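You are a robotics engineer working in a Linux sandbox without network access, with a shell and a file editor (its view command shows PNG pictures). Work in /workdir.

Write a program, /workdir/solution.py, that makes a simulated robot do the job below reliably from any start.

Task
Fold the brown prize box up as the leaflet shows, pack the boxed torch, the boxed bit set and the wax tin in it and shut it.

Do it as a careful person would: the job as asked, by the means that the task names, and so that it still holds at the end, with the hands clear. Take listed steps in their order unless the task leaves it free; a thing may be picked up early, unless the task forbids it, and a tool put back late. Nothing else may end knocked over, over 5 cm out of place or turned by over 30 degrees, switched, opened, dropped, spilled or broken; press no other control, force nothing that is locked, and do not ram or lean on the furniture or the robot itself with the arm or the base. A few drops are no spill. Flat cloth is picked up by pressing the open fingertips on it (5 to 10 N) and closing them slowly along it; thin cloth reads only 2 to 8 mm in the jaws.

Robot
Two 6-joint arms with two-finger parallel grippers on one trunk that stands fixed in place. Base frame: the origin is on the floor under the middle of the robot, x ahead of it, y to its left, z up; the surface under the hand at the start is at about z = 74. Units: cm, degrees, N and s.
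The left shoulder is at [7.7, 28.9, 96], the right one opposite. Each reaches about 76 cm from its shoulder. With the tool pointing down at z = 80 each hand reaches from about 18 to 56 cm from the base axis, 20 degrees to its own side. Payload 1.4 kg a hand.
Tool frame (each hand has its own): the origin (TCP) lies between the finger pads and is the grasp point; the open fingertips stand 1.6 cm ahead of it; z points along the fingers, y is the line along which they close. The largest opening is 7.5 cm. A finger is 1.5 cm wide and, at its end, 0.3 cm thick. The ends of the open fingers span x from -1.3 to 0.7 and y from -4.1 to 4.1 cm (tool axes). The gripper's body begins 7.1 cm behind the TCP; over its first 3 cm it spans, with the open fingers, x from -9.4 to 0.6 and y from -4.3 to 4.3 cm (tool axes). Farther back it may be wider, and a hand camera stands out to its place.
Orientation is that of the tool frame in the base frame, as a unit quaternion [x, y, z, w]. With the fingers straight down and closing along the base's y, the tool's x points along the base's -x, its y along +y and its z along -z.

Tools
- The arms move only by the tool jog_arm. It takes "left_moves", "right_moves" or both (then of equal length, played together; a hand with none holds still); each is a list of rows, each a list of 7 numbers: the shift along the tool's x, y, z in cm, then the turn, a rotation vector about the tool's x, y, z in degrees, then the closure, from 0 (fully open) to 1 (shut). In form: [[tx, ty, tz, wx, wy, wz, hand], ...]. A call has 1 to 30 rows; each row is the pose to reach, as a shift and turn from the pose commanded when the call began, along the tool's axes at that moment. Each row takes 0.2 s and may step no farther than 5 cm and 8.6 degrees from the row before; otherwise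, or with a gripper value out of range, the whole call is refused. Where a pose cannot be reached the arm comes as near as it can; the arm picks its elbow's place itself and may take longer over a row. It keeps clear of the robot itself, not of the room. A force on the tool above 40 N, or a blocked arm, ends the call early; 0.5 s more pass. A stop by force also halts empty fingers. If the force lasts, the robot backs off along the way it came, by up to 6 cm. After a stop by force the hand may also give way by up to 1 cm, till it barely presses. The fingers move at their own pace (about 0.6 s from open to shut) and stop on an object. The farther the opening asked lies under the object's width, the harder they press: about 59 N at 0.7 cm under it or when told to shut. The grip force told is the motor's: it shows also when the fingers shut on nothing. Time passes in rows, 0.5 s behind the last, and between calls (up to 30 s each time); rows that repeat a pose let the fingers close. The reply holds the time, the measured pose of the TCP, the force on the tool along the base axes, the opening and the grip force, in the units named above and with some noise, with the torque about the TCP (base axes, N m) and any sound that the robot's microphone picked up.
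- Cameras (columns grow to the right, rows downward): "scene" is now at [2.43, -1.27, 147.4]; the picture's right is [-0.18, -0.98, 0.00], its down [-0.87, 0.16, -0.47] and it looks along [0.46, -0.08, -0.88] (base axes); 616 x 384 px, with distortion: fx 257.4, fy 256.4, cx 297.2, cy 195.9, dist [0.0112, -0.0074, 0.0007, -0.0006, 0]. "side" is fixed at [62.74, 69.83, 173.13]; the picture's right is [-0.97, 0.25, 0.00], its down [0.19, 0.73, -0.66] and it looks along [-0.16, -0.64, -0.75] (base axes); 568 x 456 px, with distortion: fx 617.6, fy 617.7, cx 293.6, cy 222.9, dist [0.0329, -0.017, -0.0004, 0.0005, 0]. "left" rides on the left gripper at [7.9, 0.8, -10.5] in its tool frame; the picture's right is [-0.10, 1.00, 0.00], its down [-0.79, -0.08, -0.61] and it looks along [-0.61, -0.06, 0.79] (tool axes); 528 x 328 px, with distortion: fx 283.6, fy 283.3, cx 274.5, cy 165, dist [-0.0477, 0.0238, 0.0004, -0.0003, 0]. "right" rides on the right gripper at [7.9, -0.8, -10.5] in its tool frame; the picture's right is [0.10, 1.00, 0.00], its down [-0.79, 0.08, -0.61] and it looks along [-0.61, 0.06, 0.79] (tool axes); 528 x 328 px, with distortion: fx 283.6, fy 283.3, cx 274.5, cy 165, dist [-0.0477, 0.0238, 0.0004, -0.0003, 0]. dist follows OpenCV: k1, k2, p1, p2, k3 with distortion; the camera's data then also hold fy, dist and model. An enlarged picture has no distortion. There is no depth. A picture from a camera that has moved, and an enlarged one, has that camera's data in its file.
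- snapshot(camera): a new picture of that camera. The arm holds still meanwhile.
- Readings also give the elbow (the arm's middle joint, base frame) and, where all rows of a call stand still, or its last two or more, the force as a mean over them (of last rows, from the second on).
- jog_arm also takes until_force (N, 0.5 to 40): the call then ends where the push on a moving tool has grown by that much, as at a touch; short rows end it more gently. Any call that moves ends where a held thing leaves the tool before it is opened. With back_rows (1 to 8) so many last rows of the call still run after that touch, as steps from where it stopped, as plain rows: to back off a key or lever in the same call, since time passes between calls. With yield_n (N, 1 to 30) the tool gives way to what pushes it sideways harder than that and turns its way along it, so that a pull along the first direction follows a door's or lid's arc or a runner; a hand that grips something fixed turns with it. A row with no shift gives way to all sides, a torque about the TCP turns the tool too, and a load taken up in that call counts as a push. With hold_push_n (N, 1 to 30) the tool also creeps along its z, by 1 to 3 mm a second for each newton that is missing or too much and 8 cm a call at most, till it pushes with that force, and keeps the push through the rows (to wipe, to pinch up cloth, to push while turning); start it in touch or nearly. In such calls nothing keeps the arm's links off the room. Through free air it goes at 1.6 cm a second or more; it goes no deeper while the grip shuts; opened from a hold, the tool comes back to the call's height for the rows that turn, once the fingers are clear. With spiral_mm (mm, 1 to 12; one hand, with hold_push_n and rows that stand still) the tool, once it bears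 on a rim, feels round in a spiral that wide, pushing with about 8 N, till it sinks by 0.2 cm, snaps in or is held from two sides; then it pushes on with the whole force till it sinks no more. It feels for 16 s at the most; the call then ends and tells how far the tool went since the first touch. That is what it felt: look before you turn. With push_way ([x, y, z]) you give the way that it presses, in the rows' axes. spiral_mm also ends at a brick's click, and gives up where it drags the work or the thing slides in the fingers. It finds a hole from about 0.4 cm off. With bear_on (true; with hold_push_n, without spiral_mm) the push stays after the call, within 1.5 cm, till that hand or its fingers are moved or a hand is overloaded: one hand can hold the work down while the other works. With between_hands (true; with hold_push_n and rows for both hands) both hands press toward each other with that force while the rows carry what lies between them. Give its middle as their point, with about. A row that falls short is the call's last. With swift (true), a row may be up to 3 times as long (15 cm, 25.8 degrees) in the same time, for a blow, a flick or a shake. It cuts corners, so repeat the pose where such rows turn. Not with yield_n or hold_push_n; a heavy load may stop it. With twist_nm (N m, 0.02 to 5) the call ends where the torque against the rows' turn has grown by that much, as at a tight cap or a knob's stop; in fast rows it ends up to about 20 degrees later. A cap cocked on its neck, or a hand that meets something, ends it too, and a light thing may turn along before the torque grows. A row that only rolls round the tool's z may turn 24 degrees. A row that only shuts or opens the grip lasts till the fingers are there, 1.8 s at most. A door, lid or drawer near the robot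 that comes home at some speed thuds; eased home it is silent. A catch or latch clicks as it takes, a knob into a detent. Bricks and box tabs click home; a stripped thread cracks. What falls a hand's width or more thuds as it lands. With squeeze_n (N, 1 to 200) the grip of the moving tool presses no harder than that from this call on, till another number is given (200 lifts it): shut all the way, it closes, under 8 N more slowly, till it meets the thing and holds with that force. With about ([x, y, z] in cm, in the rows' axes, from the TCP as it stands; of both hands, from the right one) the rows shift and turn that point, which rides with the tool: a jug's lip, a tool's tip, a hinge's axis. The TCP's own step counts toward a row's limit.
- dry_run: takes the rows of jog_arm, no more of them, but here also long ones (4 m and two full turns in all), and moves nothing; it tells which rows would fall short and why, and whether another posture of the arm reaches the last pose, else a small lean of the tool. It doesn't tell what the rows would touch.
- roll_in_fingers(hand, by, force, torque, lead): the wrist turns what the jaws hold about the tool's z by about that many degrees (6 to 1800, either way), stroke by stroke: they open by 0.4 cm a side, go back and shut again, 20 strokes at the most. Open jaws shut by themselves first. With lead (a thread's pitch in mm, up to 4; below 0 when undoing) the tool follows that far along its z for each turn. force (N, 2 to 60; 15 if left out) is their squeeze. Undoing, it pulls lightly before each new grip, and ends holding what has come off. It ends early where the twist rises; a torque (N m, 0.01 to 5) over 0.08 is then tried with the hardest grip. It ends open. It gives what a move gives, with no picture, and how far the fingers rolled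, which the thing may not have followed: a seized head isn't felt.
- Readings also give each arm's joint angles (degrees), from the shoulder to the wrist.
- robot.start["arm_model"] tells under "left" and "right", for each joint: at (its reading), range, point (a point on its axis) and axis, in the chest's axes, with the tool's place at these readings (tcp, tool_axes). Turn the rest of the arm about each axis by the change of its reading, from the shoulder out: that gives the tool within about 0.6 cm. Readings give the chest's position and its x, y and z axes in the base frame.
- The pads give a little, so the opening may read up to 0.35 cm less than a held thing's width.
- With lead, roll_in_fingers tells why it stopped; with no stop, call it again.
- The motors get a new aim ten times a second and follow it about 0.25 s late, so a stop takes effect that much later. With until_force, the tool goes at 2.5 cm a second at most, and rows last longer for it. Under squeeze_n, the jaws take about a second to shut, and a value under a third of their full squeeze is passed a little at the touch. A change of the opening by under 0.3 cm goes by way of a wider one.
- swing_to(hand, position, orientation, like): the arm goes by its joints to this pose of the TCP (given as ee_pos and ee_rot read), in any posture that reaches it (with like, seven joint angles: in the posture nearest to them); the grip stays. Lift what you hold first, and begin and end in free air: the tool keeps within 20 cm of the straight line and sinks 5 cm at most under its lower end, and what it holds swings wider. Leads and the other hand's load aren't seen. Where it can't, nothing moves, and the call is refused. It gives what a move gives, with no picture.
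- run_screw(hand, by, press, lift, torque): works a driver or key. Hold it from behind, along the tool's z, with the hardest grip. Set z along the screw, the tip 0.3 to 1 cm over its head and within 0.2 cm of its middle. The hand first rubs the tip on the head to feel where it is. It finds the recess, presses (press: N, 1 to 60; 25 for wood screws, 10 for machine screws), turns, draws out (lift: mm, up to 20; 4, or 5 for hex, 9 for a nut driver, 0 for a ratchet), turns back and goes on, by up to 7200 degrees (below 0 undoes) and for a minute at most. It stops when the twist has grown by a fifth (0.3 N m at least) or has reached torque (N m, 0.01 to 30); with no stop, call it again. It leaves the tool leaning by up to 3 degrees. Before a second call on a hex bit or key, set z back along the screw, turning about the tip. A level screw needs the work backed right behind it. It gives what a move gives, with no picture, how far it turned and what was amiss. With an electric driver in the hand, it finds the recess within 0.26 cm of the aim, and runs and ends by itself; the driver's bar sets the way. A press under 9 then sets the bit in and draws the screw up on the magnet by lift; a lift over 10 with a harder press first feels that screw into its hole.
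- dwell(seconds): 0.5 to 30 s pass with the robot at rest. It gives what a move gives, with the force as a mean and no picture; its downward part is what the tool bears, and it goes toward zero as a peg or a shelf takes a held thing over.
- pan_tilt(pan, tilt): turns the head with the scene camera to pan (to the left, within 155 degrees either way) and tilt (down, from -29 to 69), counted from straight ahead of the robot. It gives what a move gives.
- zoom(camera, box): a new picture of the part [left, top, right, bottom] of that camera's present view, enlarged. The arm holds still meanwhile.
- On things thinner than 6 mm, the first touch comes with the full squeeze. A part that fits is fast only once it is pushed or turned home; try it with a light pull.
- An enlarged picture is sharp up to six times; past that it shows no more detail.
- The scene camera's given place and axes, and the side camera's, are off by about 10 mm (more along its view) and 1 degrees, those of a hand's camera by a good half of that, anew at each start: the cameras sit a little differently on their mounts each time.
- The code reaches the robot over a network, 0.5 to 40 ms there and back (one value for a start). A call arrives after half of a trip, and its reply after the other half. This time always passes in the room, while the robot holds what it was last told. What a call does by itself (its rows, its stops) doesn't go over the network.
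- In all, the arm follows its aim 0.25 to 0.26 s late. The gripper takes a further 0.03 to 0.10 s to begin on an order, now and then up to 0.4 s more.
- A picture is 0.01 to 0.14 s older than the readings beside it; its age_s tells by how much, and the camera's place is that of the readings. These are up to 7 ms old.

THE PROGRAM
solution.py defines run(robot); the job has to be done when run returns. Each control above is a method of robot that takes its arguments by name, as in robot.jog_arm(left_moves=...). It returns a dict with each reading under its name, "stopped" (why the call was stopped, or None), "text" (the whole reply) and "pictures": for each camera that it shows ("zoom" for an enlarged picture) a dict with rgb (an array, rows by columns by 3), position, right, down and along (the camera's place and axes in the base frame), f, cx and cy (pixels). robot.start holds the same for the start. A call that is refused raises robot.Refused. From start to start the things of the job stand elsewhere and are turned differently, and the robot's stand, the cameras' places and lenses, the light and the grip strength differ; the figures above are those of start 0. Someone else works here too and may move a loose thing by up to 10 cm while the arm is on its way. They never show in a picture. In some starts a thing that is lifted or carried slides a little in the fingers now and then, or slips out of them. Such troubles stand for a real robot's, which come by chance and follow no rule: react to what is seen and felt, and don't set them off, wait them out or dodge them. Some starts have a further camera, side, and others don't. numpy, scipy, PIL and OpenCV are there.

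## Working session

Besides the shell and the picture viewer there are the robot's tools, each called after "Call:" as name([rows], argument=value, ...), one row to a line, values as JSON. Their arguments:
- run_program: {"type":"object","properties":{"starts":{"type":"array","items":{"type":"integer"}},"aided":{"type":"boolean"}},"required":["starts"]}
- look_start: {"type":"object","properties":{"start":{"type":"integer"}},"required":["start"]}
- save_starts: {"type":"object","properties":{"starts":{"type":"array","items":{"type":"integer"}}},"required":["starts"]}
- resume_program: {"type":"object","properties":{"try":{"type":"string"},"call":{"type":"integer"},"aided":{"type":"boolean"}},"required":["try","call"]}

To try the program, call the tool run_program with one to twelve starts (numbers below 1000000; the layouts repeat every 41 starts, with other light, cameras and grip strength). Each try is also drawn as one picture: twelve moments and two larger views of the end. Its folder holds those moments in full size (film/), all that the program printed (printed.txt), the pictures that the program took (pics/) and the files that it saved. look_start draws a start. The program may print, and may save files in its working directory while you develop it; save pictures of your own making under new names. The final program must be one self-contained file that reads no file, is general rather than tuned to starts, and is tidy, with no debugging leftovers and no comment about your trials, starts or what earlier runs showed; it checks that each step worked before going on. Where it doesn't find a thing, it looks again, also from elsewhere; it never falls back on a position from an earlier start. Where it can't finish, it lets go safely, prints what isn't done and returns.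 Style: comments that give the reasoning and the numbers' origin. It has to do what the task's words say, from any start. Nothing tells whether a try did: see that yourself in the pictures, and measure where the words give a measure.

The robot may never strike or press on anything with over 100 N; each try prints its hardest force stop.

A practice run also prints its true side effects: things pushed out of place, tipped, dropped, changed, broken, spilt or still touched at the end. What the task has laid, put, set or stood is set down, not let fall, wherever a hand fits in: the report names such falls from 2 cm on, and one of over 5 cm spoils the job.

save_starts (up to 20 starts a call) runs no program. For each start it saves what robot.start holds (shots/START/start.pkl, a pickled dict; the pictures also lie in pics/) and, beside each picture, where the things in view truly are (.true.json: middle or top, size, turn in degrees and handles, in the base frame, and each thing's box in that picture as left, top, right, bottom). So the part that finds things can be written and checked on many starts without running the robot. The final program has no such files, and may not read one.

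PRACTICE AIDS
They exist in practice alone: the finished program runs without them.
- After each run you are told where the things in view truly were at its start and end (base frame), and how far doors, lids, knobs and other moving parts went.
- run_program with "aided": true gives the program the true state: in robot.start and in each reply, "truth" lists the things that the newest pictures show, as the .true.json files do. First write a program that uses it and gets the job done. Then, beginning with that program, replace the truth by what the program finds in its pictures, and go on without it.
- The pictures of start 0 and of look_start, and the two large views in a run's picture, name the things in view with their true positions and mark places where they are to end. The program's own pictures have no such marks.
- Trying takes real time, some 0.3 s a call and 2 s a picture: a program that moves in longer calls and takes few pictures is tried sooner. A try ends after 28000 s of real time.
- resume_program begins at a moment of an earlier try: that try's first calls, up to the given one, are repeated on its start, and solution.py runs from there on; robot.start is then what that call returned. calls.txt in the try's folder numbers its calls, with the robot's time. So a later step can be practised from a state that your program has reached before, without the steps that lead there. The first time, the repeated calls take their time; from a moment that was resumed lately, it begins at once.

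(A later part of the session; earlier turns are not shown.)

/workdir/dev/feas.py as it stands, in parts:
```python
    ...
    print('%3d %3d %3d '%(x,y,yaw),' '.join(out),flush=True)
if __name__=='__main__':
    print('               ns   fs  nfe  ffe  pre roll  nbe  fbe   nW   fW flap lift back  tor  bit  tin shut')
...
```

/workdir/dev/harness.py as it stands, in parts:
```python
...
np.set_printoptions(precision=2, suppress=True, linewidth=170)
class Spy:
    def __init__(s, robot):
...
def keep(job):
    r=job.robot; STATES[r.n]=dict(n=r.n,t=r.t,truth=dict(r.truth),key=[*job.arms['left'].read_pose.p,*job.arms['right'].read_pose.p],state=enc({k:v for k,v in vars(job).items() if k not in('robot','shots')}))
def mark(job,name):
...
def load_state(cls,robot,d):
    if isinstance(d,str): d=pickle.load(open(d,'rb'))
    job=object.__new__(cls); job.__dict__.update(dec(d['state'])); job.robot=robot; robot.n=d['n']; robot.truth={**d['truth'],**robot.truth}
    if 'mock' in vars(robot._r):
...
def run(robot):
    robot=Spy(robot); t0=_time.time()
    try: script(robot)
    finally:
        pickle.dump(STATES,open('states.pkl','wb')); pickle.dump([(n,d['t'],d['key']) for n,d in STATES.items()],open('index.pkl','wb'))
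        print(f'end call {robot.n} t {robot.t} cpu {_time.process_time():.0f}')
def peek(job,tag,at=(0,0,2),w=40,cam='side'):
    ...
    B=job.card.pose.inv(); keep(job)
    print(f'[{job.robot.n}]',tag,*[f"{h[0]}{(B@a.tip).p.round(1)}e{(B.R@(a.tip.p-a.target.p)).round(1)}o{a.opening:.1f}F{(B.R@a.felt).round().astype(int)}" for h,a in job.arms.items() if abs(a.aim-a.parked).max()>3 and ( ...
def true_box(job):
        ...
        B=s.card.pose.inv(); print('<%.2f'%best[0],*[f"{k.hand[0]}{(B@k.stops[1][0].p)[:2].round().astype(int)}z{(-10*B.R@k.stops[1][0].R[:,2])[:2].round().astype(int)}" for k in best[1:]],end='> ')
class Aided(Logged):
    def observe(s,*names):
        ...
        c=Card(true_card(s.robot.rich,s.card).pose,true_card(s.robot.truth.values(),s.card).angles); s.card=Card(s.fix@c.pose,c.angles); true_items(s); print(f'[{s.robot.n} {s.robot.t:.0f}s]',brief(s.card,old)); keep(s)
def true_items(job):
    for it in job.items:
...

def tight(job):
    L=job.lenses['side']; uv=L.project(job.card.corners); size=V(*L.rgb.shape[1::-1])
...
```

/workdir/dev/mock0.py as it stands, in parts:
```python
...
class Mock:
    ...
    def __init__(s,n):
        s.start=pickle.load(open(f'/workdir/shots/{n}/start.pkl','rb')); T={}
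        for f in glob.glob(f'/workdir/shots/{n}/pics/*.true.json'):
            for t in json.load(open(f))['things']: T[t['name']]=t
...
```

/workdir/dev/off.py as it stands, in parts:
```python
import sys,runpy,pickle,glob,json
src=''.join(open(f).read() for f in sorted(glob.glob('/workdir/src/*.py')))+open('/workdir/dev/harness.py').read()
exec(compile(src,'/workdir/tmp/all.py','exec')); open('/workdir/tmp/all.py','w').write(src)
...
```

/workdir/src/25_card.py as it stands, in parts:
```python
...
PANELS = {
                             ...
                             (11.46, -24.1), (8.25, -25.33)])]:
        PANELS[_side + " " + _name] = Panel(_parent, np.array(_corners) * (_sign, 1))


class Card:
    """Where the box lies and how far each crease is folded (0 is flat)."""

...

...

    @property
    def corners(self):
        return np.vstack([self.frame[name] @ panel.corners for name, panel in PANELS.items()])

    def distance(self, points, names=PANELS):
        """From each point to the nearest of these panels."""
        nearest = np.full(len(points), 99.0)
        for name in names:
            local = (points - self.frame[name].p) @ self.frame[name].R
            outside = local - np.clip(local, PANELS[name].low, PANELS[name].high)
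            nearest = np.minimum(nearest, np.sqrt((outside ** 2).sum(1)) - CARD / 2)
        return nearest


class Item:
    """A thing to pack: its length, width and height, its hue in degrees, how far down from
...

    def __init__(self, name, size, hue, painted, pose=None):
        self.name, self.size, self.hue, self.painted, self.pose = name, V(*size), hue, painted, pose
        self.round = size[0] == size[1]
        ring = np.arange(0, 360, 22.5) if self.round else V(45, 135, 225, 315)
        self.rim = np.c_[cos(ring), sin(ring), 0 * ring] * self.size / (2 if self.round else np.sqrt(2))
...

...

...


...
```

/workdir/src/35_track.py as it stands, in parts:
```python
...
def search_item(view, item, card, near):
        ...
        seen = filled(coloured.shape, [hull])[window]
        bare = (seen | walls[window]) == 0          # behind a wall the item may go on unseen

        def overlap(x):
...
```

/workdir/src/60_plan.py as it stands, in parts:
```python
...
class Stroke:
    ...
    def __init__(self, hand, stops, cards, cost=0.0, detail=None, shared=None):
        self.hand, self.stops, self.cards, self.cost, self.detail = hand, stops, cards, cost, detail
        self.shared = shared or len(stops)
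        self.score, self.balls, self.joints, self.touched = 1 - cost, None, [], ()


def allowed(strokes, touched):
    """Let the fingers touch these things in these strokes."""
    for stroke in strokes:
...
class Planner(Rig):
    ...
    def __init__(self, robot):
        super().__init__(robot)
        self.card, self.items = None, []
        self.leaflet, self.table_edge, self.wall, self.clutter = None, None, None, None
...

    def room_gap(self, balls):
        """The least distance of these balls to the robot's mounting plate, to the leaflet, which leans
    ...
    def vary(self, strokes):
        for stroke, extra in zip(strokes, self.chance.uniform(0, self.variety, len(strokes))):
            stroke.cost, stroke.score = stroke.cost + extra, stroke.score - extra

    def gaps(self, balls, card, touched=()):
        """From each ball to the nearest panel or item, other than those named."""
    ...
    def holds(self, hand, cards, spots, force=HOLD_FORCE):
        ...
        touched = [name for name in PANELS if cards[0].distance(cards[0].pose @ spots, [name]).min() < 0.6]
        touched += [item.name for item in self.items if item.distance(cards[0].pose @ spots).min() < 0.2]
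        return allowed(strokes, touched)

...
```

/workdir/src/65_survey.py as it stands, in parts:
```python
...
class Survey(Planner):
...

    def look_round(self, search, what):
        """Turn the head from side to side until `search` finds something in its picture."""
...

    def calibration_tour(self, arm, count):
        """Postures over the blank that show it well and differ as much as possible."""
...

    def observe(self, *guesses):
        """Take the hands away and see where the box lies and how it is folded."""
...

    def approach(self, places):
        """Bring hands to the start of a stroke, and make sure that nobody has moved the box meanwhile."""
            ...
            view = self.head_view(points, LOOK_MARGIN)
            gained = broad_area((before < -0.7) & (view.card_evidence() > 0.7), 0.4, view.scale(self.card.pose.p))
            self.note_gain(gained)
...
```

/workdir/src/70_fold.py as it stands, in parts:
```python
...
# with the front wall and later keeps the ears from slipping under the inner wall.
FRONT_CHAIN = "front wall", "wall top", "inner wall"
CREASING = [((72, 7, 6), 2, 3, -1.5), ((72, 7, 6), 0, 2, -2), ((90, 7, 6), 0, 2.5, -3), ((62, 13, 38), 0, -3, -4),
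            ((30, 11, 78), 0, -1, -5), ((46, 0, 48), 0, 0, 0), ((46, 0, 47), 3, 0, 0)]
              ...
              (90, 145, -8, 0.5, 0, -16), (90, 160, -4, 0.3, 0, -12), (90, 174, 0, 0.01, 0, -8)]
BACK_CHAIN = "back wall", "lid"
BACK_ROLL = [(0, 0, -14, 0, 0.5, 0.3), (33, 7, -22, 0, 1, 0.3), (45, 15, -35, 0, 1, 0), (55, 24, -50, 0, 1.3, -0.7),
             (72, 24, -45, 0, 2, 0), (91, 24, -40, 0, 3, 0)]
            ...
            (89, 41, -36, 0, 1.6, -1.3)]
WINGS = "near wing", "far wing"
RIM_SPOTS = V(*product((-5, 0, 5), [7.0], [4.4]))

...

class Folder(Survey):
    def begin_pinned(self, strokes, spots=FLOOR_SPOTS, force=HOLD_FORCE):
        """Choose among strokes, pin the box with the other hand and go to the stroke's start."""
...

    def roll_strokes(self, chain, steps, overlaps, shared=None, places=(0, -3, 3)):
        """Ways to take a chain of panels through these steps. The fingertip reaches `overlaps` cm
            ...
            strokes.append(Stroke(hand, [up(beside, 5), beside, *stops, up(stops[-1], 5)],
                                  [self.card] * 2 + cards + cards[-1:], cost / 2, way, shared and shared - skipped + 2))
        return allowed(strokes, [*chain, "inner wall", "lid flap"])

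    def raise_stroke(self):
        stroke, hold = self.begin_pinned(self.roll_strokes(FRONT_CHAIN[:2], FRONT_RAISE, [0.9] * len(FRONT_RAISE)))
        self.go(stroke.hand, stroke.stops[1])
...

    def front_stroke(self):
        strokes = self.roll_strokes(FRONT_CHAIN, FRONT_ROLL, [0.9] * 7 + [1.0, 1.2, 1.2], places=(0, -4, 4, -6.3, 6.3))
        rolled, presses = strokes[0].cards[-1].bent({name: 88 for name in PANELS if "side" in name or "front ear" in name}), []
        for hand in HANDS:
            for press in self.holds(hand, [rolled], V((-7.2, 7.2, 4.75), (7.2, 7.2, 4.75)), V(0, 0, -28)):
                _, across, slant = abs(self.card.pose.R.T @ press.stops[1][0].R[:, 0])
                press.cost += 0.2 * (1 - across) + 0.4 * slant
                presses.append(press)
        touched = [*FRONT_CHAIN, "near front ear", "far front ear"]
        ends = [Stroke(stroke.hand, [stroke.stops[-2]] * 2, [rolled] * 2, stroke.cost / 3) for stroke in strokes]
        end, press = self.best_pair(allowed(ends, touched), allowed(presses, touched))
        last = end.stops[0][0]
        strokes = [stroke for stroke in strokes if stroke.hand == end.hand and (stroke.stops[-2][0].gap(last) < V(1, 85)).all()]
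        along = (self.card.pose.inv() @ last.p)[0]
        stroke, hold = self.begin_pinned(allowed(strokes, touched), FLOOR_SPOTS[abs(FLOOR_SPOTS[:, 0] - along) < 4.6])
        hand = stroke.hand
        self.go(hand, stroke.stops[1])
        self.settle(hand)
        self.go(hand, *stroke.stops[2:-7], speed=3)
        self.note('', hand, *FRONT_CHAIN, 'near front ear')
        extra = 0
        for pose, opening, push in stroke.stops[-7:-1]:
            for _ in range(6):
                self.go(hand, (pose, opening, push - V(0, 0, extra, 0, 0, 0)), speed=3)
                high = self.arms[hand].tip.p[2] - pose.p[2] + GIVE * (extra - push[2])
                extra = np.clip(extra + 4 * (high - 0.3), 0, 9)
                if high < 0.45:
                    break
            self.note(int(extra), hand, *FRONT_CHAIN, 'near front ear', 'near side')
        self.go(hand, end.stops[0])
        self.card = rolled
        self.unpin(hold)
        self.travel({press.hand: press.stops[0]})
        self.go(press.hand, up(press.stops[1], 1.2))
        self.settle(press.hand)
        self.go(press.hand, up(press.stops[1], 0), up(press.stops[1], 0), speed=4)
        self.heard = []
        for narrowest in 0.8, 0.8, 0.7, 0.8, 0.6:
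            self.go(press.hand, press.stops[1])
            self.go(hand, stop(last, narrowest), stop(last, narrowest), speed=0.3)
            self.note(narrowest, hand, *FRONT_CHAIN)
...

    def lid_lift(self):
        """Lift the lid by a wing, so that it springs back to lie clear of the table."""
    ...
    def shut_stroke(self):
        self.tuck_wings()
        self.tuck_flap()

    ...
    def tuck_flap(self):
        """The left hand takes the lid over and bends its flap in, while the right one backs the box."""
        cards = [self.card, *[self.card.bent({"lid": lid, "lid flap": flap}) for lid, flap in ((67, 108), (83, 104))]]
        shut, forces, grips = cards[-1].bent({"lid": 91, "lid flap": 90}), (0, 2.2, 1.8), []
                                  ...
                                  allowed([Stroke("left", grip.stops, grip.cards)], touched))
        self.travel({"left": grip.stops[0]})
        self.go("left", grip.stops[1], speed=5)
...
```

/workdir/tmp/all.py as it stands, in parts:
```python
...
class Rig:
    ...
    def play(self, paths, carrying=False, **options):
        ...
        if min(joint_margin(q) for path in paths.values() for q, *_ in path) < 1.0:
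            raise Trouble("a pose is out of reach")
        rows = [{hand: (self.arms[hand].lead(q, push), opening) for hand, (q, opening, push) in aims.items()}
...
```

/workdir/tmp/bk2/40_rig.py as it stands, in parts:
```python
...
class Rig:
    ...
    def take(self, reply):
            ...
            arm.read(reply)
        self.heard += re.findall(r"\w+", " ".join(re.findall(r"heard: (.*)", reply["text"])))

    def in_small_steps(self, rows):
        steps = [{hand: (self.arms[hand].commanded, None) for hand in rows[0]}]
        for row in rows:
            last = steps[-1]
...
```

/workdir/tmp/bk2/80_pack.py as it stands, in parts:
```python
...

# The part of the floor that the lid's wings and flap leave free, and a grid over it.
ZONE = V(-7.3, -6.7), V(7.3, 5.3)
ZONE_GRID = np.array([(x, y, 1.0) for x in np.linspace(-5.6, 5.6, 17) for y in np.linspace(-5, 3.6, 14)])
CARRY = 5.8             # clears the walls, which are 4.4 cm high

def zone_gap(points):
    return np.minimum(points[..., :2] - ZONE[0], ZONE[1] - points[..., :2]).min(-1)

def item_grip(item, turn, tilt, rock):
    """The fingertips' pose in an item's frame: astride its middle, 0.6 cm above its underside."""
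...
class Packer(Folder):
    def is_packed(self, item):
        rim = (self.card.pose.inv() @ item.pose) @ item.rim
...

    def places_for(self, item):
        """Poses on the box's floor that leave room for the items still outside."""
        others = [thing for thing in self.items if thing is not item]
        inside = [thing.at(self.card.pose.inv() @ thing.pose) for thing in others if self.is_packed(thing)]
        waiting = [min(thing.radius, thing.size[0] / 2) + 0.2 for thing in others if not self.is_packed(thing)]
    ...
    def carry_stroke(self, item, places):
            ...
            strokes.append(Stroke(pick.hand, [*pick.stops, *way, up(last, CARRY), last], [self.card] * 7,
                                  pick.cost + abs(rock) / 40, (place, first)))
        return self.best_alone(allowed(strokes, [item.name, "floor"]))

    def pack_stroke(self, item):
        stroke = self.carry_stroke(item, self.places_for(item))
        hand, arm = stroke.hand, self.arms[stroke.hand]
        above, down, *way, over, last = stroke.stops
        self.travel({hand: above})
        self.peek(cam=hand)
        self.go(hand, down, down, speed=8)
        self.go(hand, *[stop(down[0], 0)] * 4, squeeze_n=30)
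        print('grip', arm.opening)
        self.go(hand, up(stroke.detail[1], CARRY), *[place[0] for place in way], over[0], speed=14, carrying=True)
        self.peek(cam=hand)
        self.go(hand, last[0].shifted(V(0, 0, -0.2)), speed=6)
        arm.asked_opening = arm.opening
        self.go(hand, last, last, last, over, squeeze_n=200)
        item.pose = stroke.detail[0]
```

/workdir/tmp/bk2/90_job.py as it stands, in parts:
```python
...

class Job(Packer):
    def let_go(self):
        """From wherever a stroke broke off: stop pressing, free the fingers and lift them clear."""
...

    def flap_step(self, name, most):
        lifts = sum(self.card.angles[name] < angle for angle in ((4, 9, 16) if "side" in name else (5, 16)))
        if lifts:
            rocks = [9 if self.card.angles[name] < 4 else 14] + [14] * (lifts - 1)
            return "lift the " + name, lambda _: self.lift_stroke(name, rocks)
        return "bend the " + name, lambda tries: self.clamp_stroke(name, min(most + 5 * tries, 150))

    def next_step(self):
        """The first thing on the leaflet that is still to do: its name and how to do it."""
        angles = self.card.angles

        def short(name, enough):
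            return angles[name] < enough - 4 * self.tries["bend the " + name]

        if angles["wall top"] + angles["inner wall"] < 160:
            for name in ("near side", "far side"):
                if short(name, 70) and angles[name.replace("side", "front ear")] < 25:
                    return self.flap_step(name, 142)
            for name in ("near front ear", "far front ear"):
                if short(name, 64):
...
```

View /workdir/tmp/m.png

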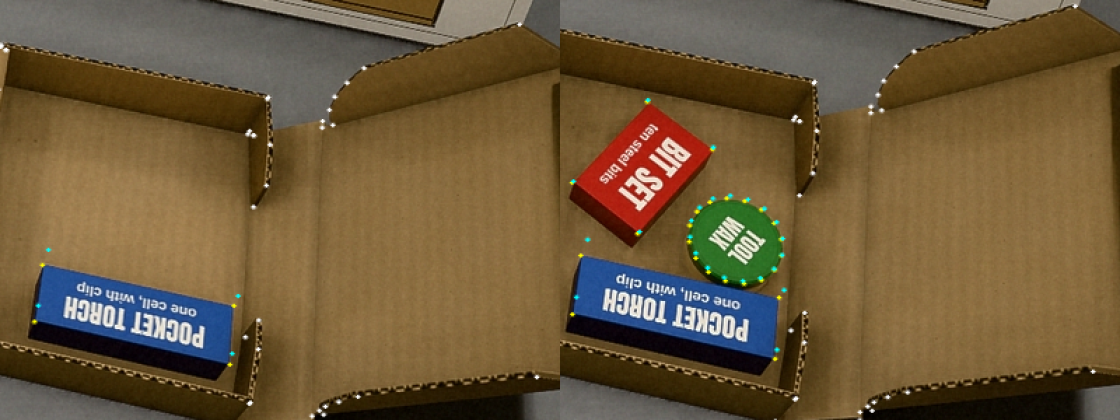

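```bash
cd /workdir && PYTHONPATH=tmp python - <<'E'
from ed import ed
with ed('src/35_track.py') as f:
    f.rep("        bare = (seen | walls[window]) == 0          # behind a wall the item may go on unseen\n","        bare = ((seen | walls[window]) == 0) & (light[window] > 25)     # behind a wall or in the dark it may go on\n")
with ed('src/65_survey.py') as f:
    f.between('    def look_round(','    def calibration_tour','''    def face(self, pan):
        self.robot.pan_tilt(pan=float(pan), tilt=58)
        return self.head_view()

    def seek(self, what, search, *views):
        """Try `search` on these pictures, then with the head turned aside, then on the hands' pictures."""
        def pictures():
            yield from views
            yield from [self.face(self.pan + turn) for turn in (50, 25, -25, -50, 0)][::-1]
            yield from map(self.hand_view, HANDS)

        for view in pictures():
            if pose := search(view):
                return pose
        raise Trouble("the %s was not found" % what)

    def find_box(self, cards, turns):
        def search(view):
            score, pose = max((search_box(view, card, turns) for card in cards), key=lambda pair: pair[0])
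            return pose if score > 0.5 else None
        return self.seek("box", search, self.face(self.pan))

    def find_items(self, *views):
        for item in self.items:
            near = (item.pose or self.card.pose).p
            item.pose = self.seek(item.name, lambda view: search_item(view, item, self.card, near), *views)
            self.clutter = max(self.clutter, (item.pose @ item.rim)[:, 1].max() + 3.5)

    def survey(self):
        self.run({hand: self.through(hand, [arm.parked], FULL_OPENING) for hand, arm in self.arms.items()})
        blank = self.find_box([Card(on_table(40, 0, 0))], range(-180, 180, 4))
        self.pan = atan2(*blank.p[1::-1]) / 2
        self.face(self.pan)
        view = self.head_view(Card(blank).corners, 6)
        fix = view.locate(blank, (2, 2), (24, 12, 6, 3, 3))[0] @ view.pose.inv()
        # All is measured against the blank from here on. The search gave its turn only roughly.
        untwist = Pose(blank.p, RZ(-fix.yaw)) @ Pose(-blank.p)
        self.card, self.head_fix = Card(untwist @ blank), untwist @ fix
        wide = self.head_view()
        self.leaflet = search_leaflet(wide, self.card.pose)
        self.table_edge = search_table_edge(wide, self.card.pose, self.leaflet)
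        # Toward the right, only the room round the parked arm and the blank is known to be free.
        self.wall, self.clutter = min(-47, self.card.corners[:, 1].min() - 5), self.card.corners[:, 1].max()
        self.items = [item.at(None) for item in ITEMS]
        self.find_items(wide)
        for arm in self.arms.values():
            self.calibrate(arm)

''')
    f.between('    def observe(','    def approach','''    def match_box(self, guesses):
        """Fit the box to an enlarged picture. Returns the picture, or None if the fit is poor."""
        points = np.vstack([guess.corners for guess in guesses])
        match = BoxMatch(self.head_view(points, LOOK_MARGIN), guesses[0].pose.p)
        self.card, self.last_look = match.best(guesses), (points, match)
        self.note_fit(match.misfit(self.card))
        return match.misfit(self.card) < 12 and match.view.holds(match.view.project(self.card.corners)).all()

    def observe(self, *guesses):
        """Take the hands away and see how the box is folded and where everything lies."""
        self.rest(*HANDS)
        if not self.match_box(guesses):
            pose = self.find_box(guesses, range(-60, 61, 4))
            self.match_box([Card(pose, guess.angles) for guess in guesses])
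        if self.card.angles["front wall"] > 78:         # it stands upright only when rolled, which hides the rest
            self.card = self.card.bent(ROLLED)
        if self.card.lid_turn < 80:
            self.find_items(self.last_look[1].view, self.head_view())

''')
    f.rep('"""Fit the box to an enlarged picture. Returns the picture, or None if the fit is poor."""','"""Fit the box to an enlarged picture and tell whether it fits well."""')
    f.rep('(before < -0.7)','(before.brown < -0.7)')
with ed('src/25_card.py') as f:
    f.rep('''* (_sign, 1))
''','''* (_sign, 1))
FRONT_CHAIN, BACK_CHAIN, WINGS = ("front wall", "wall top", "inner wall"), ("back wall", "lid"), ("near wing", "far wing")
ROLLED = dict.fromkeys([*FRONT_CHAIN, "near side", "far side", "near front ear", "far front ear"], 89.5)
SHUT = dict.fromkeys(list(PANELS)[1:], 90)
''')
    f.rep('''    @property
    def corners(self):''','''    @property
    def rolled(self):
        return self.angles["wall top"] + self.angles["inner wall"] > 175 and self.angles["front wall"] > 85

    @property
    def lid_turn(self):
        """0 with the lid flat on the table, 180 with it shut."""
        return self.angles["back wall"] + self.angles["lid"]

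    @property
    def corners(self):''')
with ed('src/70_fold.py') as f:
    f.rep('FRONT_CHAIN = "front wall", "wall top", "inner wall"\n',''); f.rep('BACK_CHAIN = "back wall", "lid"\n',''); f.rep('WINGS = "near wing", "far wing"\n','')
    f.between('    def front_stroke(self):','    def lid_lift','''    def front_stroke(self):
        """Roll the front wall over the ears with one hand. Then the other presses on its top while
        the first pinches the double wall, until the tabs click into their slots."""
        loose = self.card.bent(dict(zip(FRONT_CHAIN, (45, 0, 45)))) if self.card.rolled else self.card
        strokes = roll_strokes(loose, FRONT_CHAIN, FRONT_ROLL, [0.9] * 7 + [1.0, 1.2, 1.2], (0, -4, 4, -6.3, 6.3))
        rolled, presses = strokes[0].cards[-1].bent({name: 88 for name in ROLLED if name not in FRONT_CHAIN}), []
        for hand in HANDS:
            for press in self.holds(hand, [rolled], V((-7.2, 7.2, 4.75), (7.2, 7.2, 4.75)), V(0, 0, -28)):
                _, across, slant = abs(self.card.pose.R.T @ press.stops[1][0].R[:, 0])
                press.add_cost(0.2 * (1 - across) + 0.4 * slant)        # the fingertips should lie across the narrow top
                presses.append(press)
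        touched = [*FRONT_CHAIN, "near front ear", "far front ear"]
        ends = [Stroke(stroke.hand, [stroke.stops[-2]] * 2, [rolled] * 2, stroke.cost / 3) for stroke in strokes]
        end, press = self.best_pair(allowed(ends, touched), allowed(presses, touched))
        hand, pinch = end.hand, end.stops[0][0]
        if self.card.rolled:
            self.approach({hand: up(stop(pinch, 3.5), 6)})
            self.go(hand, pinch)
        else:
            strokes = [stroke for stroke in strokes if stroke.hand == hand and (stroke.stops[-2][0].gap(pinch) < V(1, 85)).all()]
            along = (self.card.pose.inv() @ pinch.p)[0]
            stroke, hold = self.begin_pinned(allowed(strokes, touched), FLOOR_SPOTS[abs(FLOOR_SPOTS[:, 0] - along) < 4.6])
            self.roll_over(stroke)
            self.go(hand, end.stops[0])
            self.card = rolled
            self.unpin(hold)
        self.lock_tabs(hand, pinch, press)

    def roll_over(self, stroke):
        hand, extra = stroke.hand, 0
        self.go(hand, stroke.stops[1])
        self.settle(hand)
        self.go(hand, *stroke.stops[2:-7], speed=3)
        self.note('', hand, *FRONT_CHAIN, 'near front ear')
        # The ears spring up under the wall's top; press on until the fingertip is as low as it should be.
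        for pose, opening, push in stroke.stops[-7:-1]:
            for _ in range(6):
                self.go(hand, (pose, opening, push - V(0, 0, extra, 0, 0, 0)), speed=3)
                high = self.arms[hand].tip.p[2] - pose.p[2] + GIVE * (extra - push[2])
                extra = np.clip(extra + 4 * (high - 0.3), 0, 9)
                if high < 0.45:
                    break
            self.note(int(extra), hand, *FRONT_CHAIN, 'near front ear', 'near side')

    def lock_tabs(self, hand, pinch, press):
        self.travel({press.hand: press.stops[0]})
        self.go(press.hand, up(press.stops[1], 1.2))
        self.settle(press.hand)
        self.go(press.hand, up(press.stops[1], 0), up(press.stops[1], 0), speed=4)
        for narrowest in 0.8, 0.8, 0.7, 0.8, 0.6:
            self.go(press.hand, press.stops[1])
            self.go(hand, stop(pinch, narrowest), stop(pinch, narrowest), speed=0.3)
            self.note(narrowest, hand, *FRONT_CHAIN)
            self.go(hand, stop(pinch, 1.3), stop(pinch, 1.3))
            if self.clicked:
                break
            if narrowest == 0.7:            # the tabs may have gone past their slots
                self.go(press.hand, up(press.stops[1], 0))
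        self.go(hand, *[stop(pinch, 2.5)] * 2)
        self.unpin(press)
        self.rest(press.hand)
        wide = 2.5 if self.clicked else FULL_OPENING         # a wall that springs back must not wedge in the jaws
        self.go(hand, stop(pinch, wide), stop(pinch, wide), up(stop(pinch, wide), 8))

''')
    f.rep("            self.roll_over(stroke)\n","            self.clicked = False\n            self.roll_over(stroke)\n")
    # roll_strokes becomes a function
    i=f.s.index('    def roll_strokes('); k=f.s.index('    def raise_stroke')
    body=f.s[i:k]; f.s=f.s[:i]+f.s[k:]
    body='\n'.join(l[4:] for l in body.split('\n')).replace('self, chain, steps, overlaps, shared=None, places','card, chain, steps, overlaps, places').replace('self.card','card').replace(', way, shared and shared - skipped + 2))','))')
    f.rep('class Folder(Survey):',body+'\nclass Folder(Survey):')
    f.rep('self.roll_strokes(','roll_strokes(self.card, ')
    f.rep('''        self.tuck_wings()
        self.tuck_flap()''','''        if self.card.lid_turn < 137:        # beyond that the wings are inside already
            self.tuck_wings()
            self.wary = False
        self.tuck_flap()''')
    f.rep('self.card.bent({"lid": lid, "lid flap": flap}) for lid, flap in ((67, 108), (83, 104))]]','self.card.bent({"back wall": 89, "lid": lid, "lid flap": flap})\n                              for lid, flap in ((67, 108), (83, 104))]]')
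    f.rep('self.travel({"left": grip.stops[0]})','self.approach({"left": grip.stops[0]})')
with ed('src/60_plan.py') as f:
    f.rep('''1 - cost, None, [], ()
''','''1 - cost, None, [], ()

    def add_cost(self, extra):
        self.cost, self.score = self.cost + extra, self.score - extra
''')
    f.rep('stroke.cost, stroke.score = stroke.cost + extra, stroke.score - extra\n\n    def gaps','stroke.add_cost(extra)\n\n    def gaps')
    f.rep("        touched += [item.name for item in self.items if item.distance(cards[0].pose @ spots).min() < 0.2]\n","")
with ed('src/40_rig.py') as f:
    f.rep('self.heard = []','self.clicked = False')
    f.between('        self.heard += re','\n\n    def in_small','        self.clicked |= bool(re.search(r"heard: .*click", reply["text"]))')
with ed('src/80_pack.py') as f:
    f.between('    def pack_stroke',None,'''    def pack_stroke(self, item):
        stroke = self.carry_stroke(item, self.places_for(item))
        hand, arm = stroke.hand, self.arms[stroke.hand]
        above, down, *way, over, last = stroke.stops
        self.approach({hand: above})
        seen = search_item(self.hand_view(hand), item, self.card, item.pose.p)
        if self.wary and not (seen and item.distance(seen @ item.rim).max() < 1.2):
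            raise Moved("the %s has been moved" % item.name)
        down = down[0].shifted(np.clip((seen or item.pose).p - item.pose.p, -0.8, 0.8))
        self.go(hand, down, down, speed=8)
        self.go(hand, *[stop(down, 0)] * 4, squeeze_n=30)
        self.note_grip(item, seen, arm)
        if arm.opening < 1.5:
            raise Trouble("the fingers missed the " + item.name)
        self.go(hand, up(stroke.detail, CARRY), *[place[0] for place in way], over[0], speed=14, carrying=True)
        self.peek(cam=hand)
        self.go(hand, last[0].shifted(V(0, 0, -0.2)), speed=6)
        arm.asked_opening = arm.opening
        self.go(hand, last, last, last, over, squeeze_n=200)
''')
    f.rep('(place, first)))','first))')
with ed('src/90_job.py') as f:
    f.between('class Job(Packer):','    def let_go','''MOST_TRIES = 6
# Poses of the box (x, y, turn) to choose from, and those at which both arms have the most room
# before and after the front wall is rolled.
BOX_POSES = V(*product(np.arange(26, 50, 1.5), np.arange(-22, -1, 1.5), range(-24, 29, 4)))
HANDIEST = {False: V(35, -10, 2), True: V(35, -7, 16)}


def carried(points, poses, back=False):
    """Points of the box frame as they lie with the box at each of these poses, or the other way round."""
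    flat, origins, turns = points[:, :2] @ (1, 1j), poses[:, :2] @ (1, 1j), np.exp(1j * np.radians(poses[:, 2]))
    flat = (flat[:, None] - origins) / turns if back else flat[:, None] * turns + origins
    return np.stack([flat.real, flat.imag, 0 * flat.real], -1)


class Job(Packer):
    def __init__(self, robot):
        super().__init__(robot)
        self.tries = Counter()

    def awkwardness(self, poses):
        """A cost for having the box at each of these poses."""
        card, shape = self.card, Card(Pose(), self.card.angles)
        # The table must lie under the fingers that pin the floor and that lift the near flaps.
        supported = [(-7, -4, 0), (-7, 3, 0)]
        supported += [(-13.5, 0, 0)] * (card.angles["near side"] < 45)
        supported += [(-12.5, -19, 0)] * (card.rolled and card.angles["near wing"] < 45)
        overhang = -(self.table_edge.inv() @ carried(V(*supported), poses))[..., 0].min(0)
        leaflet = -(self.leaflet.inv() @ carried(shape.corners, poses))[..., 0].max(0)
        items = np.full(len(poses), 9.0)
        for item, share in product([item for item in self.items if not self.is_packed(item)], (0.5, 1)):
            rim = item.pose @ np.linspace(item.rim, np.roll(item.rim, 1, 0), 16 // len(item.rim), False).reshape(-1, 3)
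            rim = carried(rim, share * poses + (1 - share) * V(*card.pose.p[:2], card.pose.yaw), back=True)
            gaps = shape.distance(rim.reshape(-1, 3), ["floor", *ROLLED]).reshape(rim.shape[:2])
            if not card.rolled:         # a finger has to get in before the inner wall's edge
                gaps = np.minimum(gaps, np.linalg.norm(rim - V(0, 17.5, 0), axis=2) - 1.2)
            items = np.minimum(items, gaps.min(0) + 2 * (1 - share))
        lacks = V(overhang / 0.6, (7 - leaflet) / 2, (2.5 - leaflet) / 0.3, (1.8 - items) / 0.3)
        return (((poses - HANDIEST[card.rolled]) / V(4, 4, 8)) ** 2).sum(1) + (np.maximum(lacks, 0) ** 2).sum(0)

    def better_pose(self):
        costs = self.awkwardness(np.vstack([BOX_POSES, V(*self.card.pose.p[:2], self.card.pose.yaw)]))
        return on_table(*BOX_POSES[costs.argmin()]) if costs.min() < costs[-1] - 2 else None

    def pose_with_room(self, do):
        """Rehearse a step with the box at other poses, until the arms can do it."""
        real, failed, poses = self.card, [self.card.pose], BOX_POSES[self.awkwardness(BOX_POSES).argsort()]
        riders = [(item, item.pose) for item in self.items if self.is_packed(item)]
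        try:
            for pose in (on_table(*pose) for pose in poses):
                if len(failed) < 12 and not any((pose.gap(tried) < V(2.5, 7)).all() for tried in failed):
                    self.card, self.rehearsing = Card(pose, real.angles), True
                    for item, place in riders:
                        item.pose = pose @ real.pose.inv() @ place
                    with suppress(Trouble):
                        do()
                    failed.append(pose)
        except Ready:
            return self.card.pose
        finally:
            self.card, self.rehearsing = real, False
            for item, place in riders:
                item.pose = place
        return None

''')
    f.between('    def flap_step',None,'''    def flap_step(self, name, most):
        """Lift a flap until the jaws can take it, then bend it over."""
        angle, extra = self.card.angles[name], 5 * self.tries["bend the " + name]
        if "ear" in name:
            return "bend the " + name, {name: 78}, lambda: self.ear_stroke(name, min(most + extra, 150))
        doubt = 2 * (self.tries["lift the " + name] - self.tries["bend the " + name])      # low angles are hard to see
        lifts = sum(angle + max(doubt, 0) < least for least in ((4, 9, 16) if "side" in name else (5, 16)))
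        if lifts:
            return "lift the " + name, {name: 24}, lambda: self.lift_stroke(name, [9 if angle < 4 else 14] + [14] * (lifts - 1))
        return "bend the " + name, {name: 77}, lambda: self.clamp_stroke(name, min(most + extra, 150))

    def next_step(self):
        """The first thing on the leaflet that is still to do: its name, the angles that it
        should leave, and how to do it."""
        card, angles = self.card, self.card.angles

        def short(name, enough):
            return angles[name] < enough - 4 * self.tries["bend the " + name]

        if not card.rolled:
            for side in SIDES:
                if short(side + " side", 70) and angles[side + " front ear"] < 25:
                    return self.flap_step(side + " side", 142)
            for name in "near front ear", "far front ear":
                if short(name, 64):
                    return self.flap_step(name, 135)
            if angles["wall top"] + angles["inner wall"] < 25:
                return "crease the inner wall", dict(zip(FRONT_CHAIN, (46, 4, 46))), self.crease_stroke
            if angles["front wall"] < 36:
                return "raise the front wall", {"front wall": 52}, self.raise_stroke
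            return "roll the front wall", ROLLED, self.front_stroke
        if not self.clicked and self.tries["lock the tabs"] < 2:
            return "lock the tabs", dict(zip(FRONT_CHAIN, (52, 20, 70))), self.front_stroke
        for name in "near back ear", "far back ear":
            if short(name, 64) and card.lid_turn < 80:
                return self.flap_step(name, 135)
        if card.lid_turn < 13:
            for name, most, enough in ("near wing", 135, 62), ("far wing", 135, 62), ("lid flap", 150, 70):
                if short(name, enough):
                    return self.flap_step(name, most)
            return "lift the lid", {"back wall": 18, "lid": 4}, self.lid_lift
        if card.lid_turn < 40:
            return "raise the back wall", {"back wall": 48, "lid": 7, "near back ear": 86, "far back ear": 86}, self.back_stroke
        for item in self.items:
            if card.lid_turn < 80 and not self.is_packed(item):
                return "pack the " + item.name, {}, lambda: self.pack_stroke(item)
        if card.lid_turn < 175 or min(angles[name] for name in (*WINGS, "lid flap")) < 50:
            return "shut the lid", SHUT, self.shut_stroke
        return None

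    def attempt(self, do, outcome):
        """Do a step and see what came of it. Returns the trouble that it ran into, if any."""
        before, trouble = self.card, None
        try:
            do()
            self.card = self.card.bent(outcome)
        except (Trouble, self.robot.Refused) as error:
            trouble = error
            self.note_trouble(error)
            self.let_go()
        self.wary = not isinstance(trouble, Moved)          # a false alarm must not come again and again
        self.observe(self.card.bent(outcome), before)
        return trouble

    def work(self):
        trouble = None
        while step := self.next_step():
            what, outcome, do = step
            if self.tries[what] >= MOST_TRIES:
                raise Trouble("could not " + what + (": %s" % trouble if trouble else ""))
            self.variety = min(0.15 * self.tries[what], 0.4)
            goal = self.pose_with_room(do) if isinstance(trouble, NoRoom) else self.better_pose()
            if goal:
                self.note_step("move to", goal)
                self.attempt(lambda: (self.slide if self.card.rolled else self.drag)(goal), {})
            self.note_step(what)
            self.tries[what] += 1
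            trouble = self.attempt(do, outcome)


def run(robot):
    job = Job(robot)
    try:
        job.survey()
        job.work()
        if not job.clicked:
            print("Not sure: the front wall stands, but its tabs were not heard to click.")
    except (Trouble, robot.Refused) as trouble:
        with suppress(Trouble, robot.Refused):
            job.let_go()
        print("Not done, the box is not folded, packed and shut: %s." % trouble)
''')
E
tail -32 runs/066_start16/printed.txt | cut -c1-220 | head -12; echo; grep '^\[\|\]' runs/065_start16/printed.txt | head -5 | cut -c1-420
```

```text
resumed 064_start16 472
shut lid <-0.19 r[-7 -4]z[ 1 -8] l[12 -2]z[-1  8]> <0.87 r[ -3 -22]z[ 0 -5] l[-5  7]z[2 2]> :44,5,76,77e0.0,-0.1 :44,5,76,77e-0.0,0.1 :64,7,76,77e0.1,-0.1 :82,8,76,77e0.3,0.0 :91,19,76,77e0.0,0.0 :91,36,76,77e0.0,-0.1 :9
[491]  l[10.5 -1.8  8.5]e[ 0.1  0.3 -0.4]o0.0F[ 0 -1 -1] r[-6.4 -2.3  9.5]e[-0.3  0.2 -0.1]o6.1F[-1  0  0] (38.8,-11.2,-5.2) bw=91 l=36 nbe=90 fbe=90 fW=79
[493]  l[ 9.1 -1.8  8.4]e[-0.9 -0.1 -0.2]o0.0F[-2  0  0] r[-5.8 -2.5  9.8]e[0.  0.1 0.1]o5.5F[ 1 -2  2] (38.9,-11.1,-4.3) bw=91 l=35 nbe=90 nW=90 fbe=90 fW=101
[495]  l[9.1 0.2 5.1]e[-0.7  0.8 -0.8]o0.0F[-2 -2 -1] r[-5.  -0.9  7.7]e[0.8 0.1 0.6]o5.5F[ 2  0 -1] (39.1,-11.1,-4.0) bw=91 l=53 nbe=90 nW=100 fbe=90 fW=112
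<0.65 l[0 6]z[-3  3] r[-3 -2]z[ 0 -6]> <0.79 r[ 0 -9]z[ 1 -6] l[0 6]z[-3  3]> [505]  l[0.1 5.7 9.8]e[ 0.1 -0.1  0.2]o6.2F[ 1 -1 -4] r[-0.1 -9.3  3. ]e[-0.1 -0.1 -0.1]o0.0F[ 0  2 -2] (38.5,-10.7,-5.4) bw=91 l=57 nbe=90 fb
[507]  l[-0.   5.6  9.4]e[-0.   0.9 -0.5]o4.0F[-1  0 -2] r[-0.3 -8.1  3. ]e[-0.3 -0.1 -0.1]o0.0F[ 0  1 -1] (38.5,-10.6,-5.3) bw=91 nbe=90 fbe=90
[509]  l[-0.1  4.1  9. ]e[-0.1 -0.4 -0.3]o2.6F[ 0 -4  0] r[-0.4 -7.4  3.4]e[-0.4  0.6  0.2]o0.0F[0 6 0] (38.5,-10.8,-5.6) l=67 lf=122 nbe=90 fbe=90
[511]  l[-0.1  3.9  6.8]e[-0.1 -1.4  1. ]o2.7F[ 0 -2 -1] r[-0.4 -7.2  3.5]e[-0.4  0.7  0.3]o0.0F[ 0  5 -1] (38.5,-10.8,-5.4) bw=91 l=72 lf=137 nbe=90 fbe=90
[513]  l[-0.2  5.4  5.7]e[-0.2 -0.6  0.3]o4.2F[ 1  1 -4] r[-0.3 -7.7  3.2]e[-0.3  0.3  0.1]o0.0F[0 0 0] (38.5,-10.2,-4.5) bw=91 l=75 lf=115 nbe=90 fbe=90
  >>[514] stopped in row 3 (left hand): the held thing left the tool; the commanded pose is now the measured one
[518]  l[-0.6  6.8  3.8]e[-0.6 -0.  -0.7]o4.7F[  0   0 -12] r[  0.2 -10.3   4.7]e[-0.   0.  -0.1]o0.0F[ 0 -2  2] (38.5,-10.1,-4.1) l=93 lf=87 nbe=90 fbe=90

shut lid <0.19 r[  0 -21]z[ 2 -7] l[-5  7]z[0 3]> :44,5,76e-0.1,-0.1 :47,5,76e-0.0,0.0 :66,8,76e0.2,-0.0 :83,8,76e0.3,-0.0 :91,25,76e-0.2,-0.0 :91,45,76e-0.4,-0.5 <0.53 l[10  1]z[-1  6] r[ 0 -5]z[ 2 -6]> [486]  l[8.2 1.4 9.3]e[-1.1  0.3 -0.5]o0.0F[-3 -2 -1] r[ 0.1 -5.2  6.6]e[ 0.1 -0.5 -0.9]o0.0F[ 1  3 -7] (38.6,-11.1,-3.3) nbe=90 fbe=90 fW=95
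in:45,76,95e0.9,-0.5 off:44,76,77e1.0,-0.5 <0.78 l[-9  1]z[-6  2] r[ 0 -5]z[ 2 -6]> [491]  l[-6.3  1.1 10.9]e[2.3 0.  1. ]o0.0F[2 0 0] r[ 1.3 -5.2  6. ]e[ 1.3 -0.5 -1.4]o0.0F[-1  2 -4] (40.6,-9.3,-5.5) bw=78 l=31 nbe=88 nW=83 fbe=88
in:31,83,77e1.4,-0.5 sunk:30,77,77e1.5,-0.6 <0.84 l[-3  7]z[2 2] r[ 0 -4]z[ 2 -4]> [498]  l[-3.   7.1  8.4]e[ 0.   0.1 -0. ]o0.0F[ 0 -1  0] r[ 0.3 -3.9  5. ]e[ 0.3 -0.2 -1.2]o0.0F[-1  0 -1] (43.6,-6.6,-8.5) bw=71 l=29 nbe=88 fbe=88
[500]  l[-2.6  4.2  8.2]e[ 0.4 -1.9  0.6]o0.0F[ 0 -2 -1] r[ 0.4 -3.5  5. ]e[ 0.4  0.3 -1.1]o0.0F[ 0  2 -2] (43.6,-6.3,-6.0) bw=68 l=29 lf=74 nbe=88 fbe=88
[502]  l[-2.8  4.4  5.8]e[ 0.2 -2.3  0.9]o0.0F[1 0 1] r[ 0.3 -2.7  3.9]e[ 0.3  0.7 -1.4]o0.0F[ 0  0 -2] (43.6,-6.3,-5.9) bw=73 l=31 lf=73 nbe=88 fbe=88
```

```bash
cd /workdir && PYTHONPATH=tmp python - <<'E'
from ed import ed
with ed('src/25_card.py') as f:
    f.rep("        self.round = size[0] == size[1]\n","        self.round, self.packed = size[0] == size[1], False\n")
    f.rep('''class Item:''','''# The part of the floor that the lid's wings and flap leave free.
ZONE = V(-7.3, -6.7), V(7.3, 5.3)


def zone_gap(points):
    return np.minimum(points[..., :2] - ZONE[0], ZONE[1] - points[..., :2]).min(-1)


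class Item:''')
with ed('src/80_pack.py') as f:
    f.between('# The part of the floor','ZONE_GRID =',''); f.between('def zone_gap','def item_grip','')
    f.between('    def is_packed','    def places_for',''); f.rep('self.is_packed(thing)','thing.packed')
with ed('src/60_plan.py') as f:
    f.rep('self.card, self.items = None, []','self.items, self._card = [], None')
    f.rep('    def room_gap(','''    @property
    def card(self):
        """The state that the box is taken to be in. What is packed goes along with it."""
        return self._card

    @card.setter
    def card(self, card):
        for item in self.items:
            if item.packed:
                item.pose = card.pose @ self._card.pose.inv() @ item.pose
        self._card = card

    def room_gap(''')
with ed('src/65_survey.py') as f:
    f.rep('''            self.clutter = max(self.clutter, (item.pose @ item.rim)[:, 1].max() + 3.5)''','''            rim = item.pose @ item.rim
            item.packed = zone_gap(self.card.pose.inv() @ rim).min() > -0.8
            self.clutter = max(self.clutter, rim[:, 1].max() + 3.5)''')
with ed('src/90_job.py') as f:
    f.rep('self.is_packed(item)','item.packed')
    f.rep("        riders = [(item, item.pose) for item in self.items if item.packed]\n","")
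    f.rep("                    for item, place in riders:\n                        item.pose = pose @ real.pose.inv() @ place\n","")
    f.rep("            for item, place in riders:\n                item.pose = place\n","")
with ed('dev/harness.py') as f:
    f.rep("not in('robot','shots')","not in('robot','last_look')")
    f.rep("job.robot=robot; robot.n","job.robot=robot; job._card=vars(job).get('card') or job._card; robot.n")
    f.rep("class Spy:","""import builtins
LOG=None
def print(*a,**k):
    builtins.print(*a,**k,file=LOG,flush=True)
real_run=run
class Spy:""")
    f.rep("    robot=Spy(robot); t0=_time.time()\n    try: script(robot)\n","    global LOG\n    if not hasattr(robot,'mock') or 'mock' not in vars(robot): LOG=open('log.txt','w')\n    robot=Spy(robot); t0=_time.time()\n    try: script(robot)\n")
    f.rep("        print(f'end call","        builtins.print(f'end call")
    f.rep("brief(true_card(job.robot.truth.values()),job.card))","brief(true_card(job.robot.truth.values()),job.card) if job.robot.truth else '')")
    f.between("class Aided(Logged):","def true_items",'''    def note_cal(s,arm,shots,offs): print('cal',arm.name,*['%d/%.1f'%(len(o),np.sqrt(np.mean(o**2))) for o in offs],arm.errors[:9].round(1))
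    def note_fit(s,m): print('fit%.0f'%m,end=' ')
    def note_gain(s,g): print('gain%.1f'%g*int(g>0.3),end=' ')
    def note_grip(s,item,seen,arm): print('grip',arm.opening,seen and (seen.p-item.pose.p)[:2].round(1),end=' ')
    def note_trouble(s,e): print('TROUBLE',type(e).__name__,str(e)[:120]); s.summary+='!'+type(e).__name__[0]; s.peek()
    def note_step(s,what,goal=None):
        keep(s); print(f'#{s.robot.n}',what.replace(' the',''),brief(Card(goal)) if goal else '',end=' ')
        s.summary+=' '+what[:2]+''.join(w[0] for w in what.split()[2:]).upper()
    summary=''
    def observe(s,*g):
        super().observe(*g); print(f'\\n   => [{s.robot.n} {s.robot.t:.0f}s]',brief(s.card,g[-1]),end=' ')
        if s.robot.truth:
            c=Card(true_card(s.robot.rich,s.card).pose,true_card(s.robot.truth.values(),s.card).angles)
            if not hasattr(s,'fix'): s.fix=s.card.pose@c.pose.inv()
            print('T',brief(Card(s.fix@c.pose,c.angles),s.card),end=' ')
        if 40<s.card.lid_turn<80: print(*[(s.card.pose.inv()@i.pose).p[:2].round(1) for i in s.items],end='')
        print(); keep(s)
''')
    f.between("FAKE=","def tight","")
E
cat > dev/x.py <<'E'
class Dev(Logged,Job): pass
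def script(robot):
    if robot.start['time']>1:
        job=resume(Dev,robot); job.tries=Counter(); job.wary=False; job.summary=''; job.survey=lambda:None
    else: job=Dev(robot)
    try:
        job.survey(); vars(job).pop('survey',0); print('room',job.leaflet.p,job.leaflet.yaw,job.table_edge.p,job.table_edge.yaw,job.wall,job.clutter); job.work(); job.summary+=' DONE'
    except (Trouble,robot.Refused) as e: job.summary+=' GAVE UP '+str(e); job.let_go()
    finally: builtins.print(job.summary)
E
cat > dev/mock1.py <<'E'
import sys;sys.path.insert(0,'/workdir/dev')
from off import *
import time
class R:
    class Refused(Exception): pass
    def __init__(s,n):
        s.start=pickle.load(open(f'/workdir/shots/{n}/start.pkl','rb')); s.all=[t for f in glob.glob(f'/workdir/shots/{n}/pics/*.true.json') for t in json.load(open(f))['things']]; s.truth={t['name']:t for t in s.all}
class M(Job):
    T=0
    def play(s,paths,**k):
        if min(joint_margin(q) for path in paths.values() for q, *_ in path) < 1.0: raise Trouble("a pose is out of reach")
        for h,p in paths.items(): a=s.arms[h]; a.aim=a.q=p[-1][0]; a.asked_opening=p[-1][1]; a.opening=max(p[-1][1],3); a.push=p[-1][2]
        s.T+=0.5+0.2*max(map(len,paths.values())); s.clicked=True
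    def wait(s,t): s.T+=t
    def nothing(s,*a,**k): pass
    peek=note=settle=realign=note_grip=nothing
    def dry_run(s,rows): return []
    def noted(s,b):
        if not s.rehearsing: s.log+='%s%d'%(b[1].hand[0],round(b[0]*10))
    def note_trouble(s,e): s.log+='!'+str(e)[:12].replace(' ','_')
    def note_step(s,what,goal=None): s.wary=False; s.log+=' '+('(%.0f,%.0f,%.0f)'%(*goal.p[:2],goal.yaw) if goal else what[:2]+''.join(w[0] for w in what.split()[2:]).upper())
    def hand_view(s,h): return s.lenses[h]
    def pack_stroke(s,item):
        k=s.carry_stroke(item,s.places_for(item)); s.approach({k.hand:k.stops[0]}); s.go(k.hand,*k.stops[1:],k.stops[-2])
        P=k.stops[-1][0]@k.detail[0].inv()@item.pose; item.pose=Pose(P.p,RZ(P.yaw)); item.packed=True
    def observe(s,*g): s.rest(*HANDS)
    def survey(s):
        s.run({hand: s.through(hand, [arm.parked], FULL_OPENING) for hand, arm in s.arms.items()})
        s.card=Card(true_box(s)); s.fix=Pose(); s.items=[i.at(None) for i in ITEMS]; true_items(s)
        B=[t['centre'] for t in s.robot.all if t['name']=='steel ball'] or [(s.card.pose.p[0]-2,32)]; x=B[0][0]; C=s.card.corners
        s.table_edge=on_table(x-14.2,0,0); s.leaflet=on_table(C[:,0].max()+3.5,s.card.pose.p[1]+17,0)
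        s.wall,s.clutter=min(-47,C[:,1].min()-5),max((i.pose@i.rim)[:,1].max()+3.5 for i in s.items)
if __name__=='__main__':
  for n in sys.argv[1:]:
    j=M(R(n)); j.log=''; t=time.time()
    try: j.survey(); j.work()
    except Trouble as e: j.log+=' GAVE UP '+str(e)
    print(n,'e%.0f'%j.table_edge.p[0],' '.join(w for w in j.log.split() if os.environ.get('ALL') or re.search(r'[(!-]|[lr][012](?!\d)|^\D*$',w)),'T%.0f cpu%.0f'%(j.T,time.time()-t),flush=True)
E
export OMP_NUM_THREADS=1; ALL=1 python dev/mock1.py 16
```

```text
Traceback (most recent call last):
  File "/workdir/dev/mock1.py", line 38, in <module>
    print(n,'e%.0f'%j.table_edge.p[0],' '.join(w for w in j.log.split() if os.environ.get('ALL') or re.search(r'[(!-]|[lr][012](?!\d)|^\D*$',w)),'T%.0f cpu%.0f'%(j.T,time.time()-t),flush=True)
    ~~~~~^^^^^^^^^^^^^^^^^^^^^^^^^^^^^^^^^^^^^^^^^^^^^^^^^^^^^^^^^^^^^^^^^^^^^^^^^^^^^^^^^^^^^^^^^^^^^^^^^^^^^^^^^^^^^^^^^^^^^^^^^^^^^^^^^^^^^^^^^^^^^^^^^^^^^^^^^^^^^^^^^^^^^^^^^^^^^^^^^^^^^^^
  File "/workdir/tmp/all.py", line 2140, in print
    builtins.print(*a,**k,file=LOG,flush=True)
    ~~~~~~~~~~~~~~^^^^^^^^^^^^^^^^^^^^^^^^^^^^
TypeError: print() got multiple values for keyword argument 'flush'
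```

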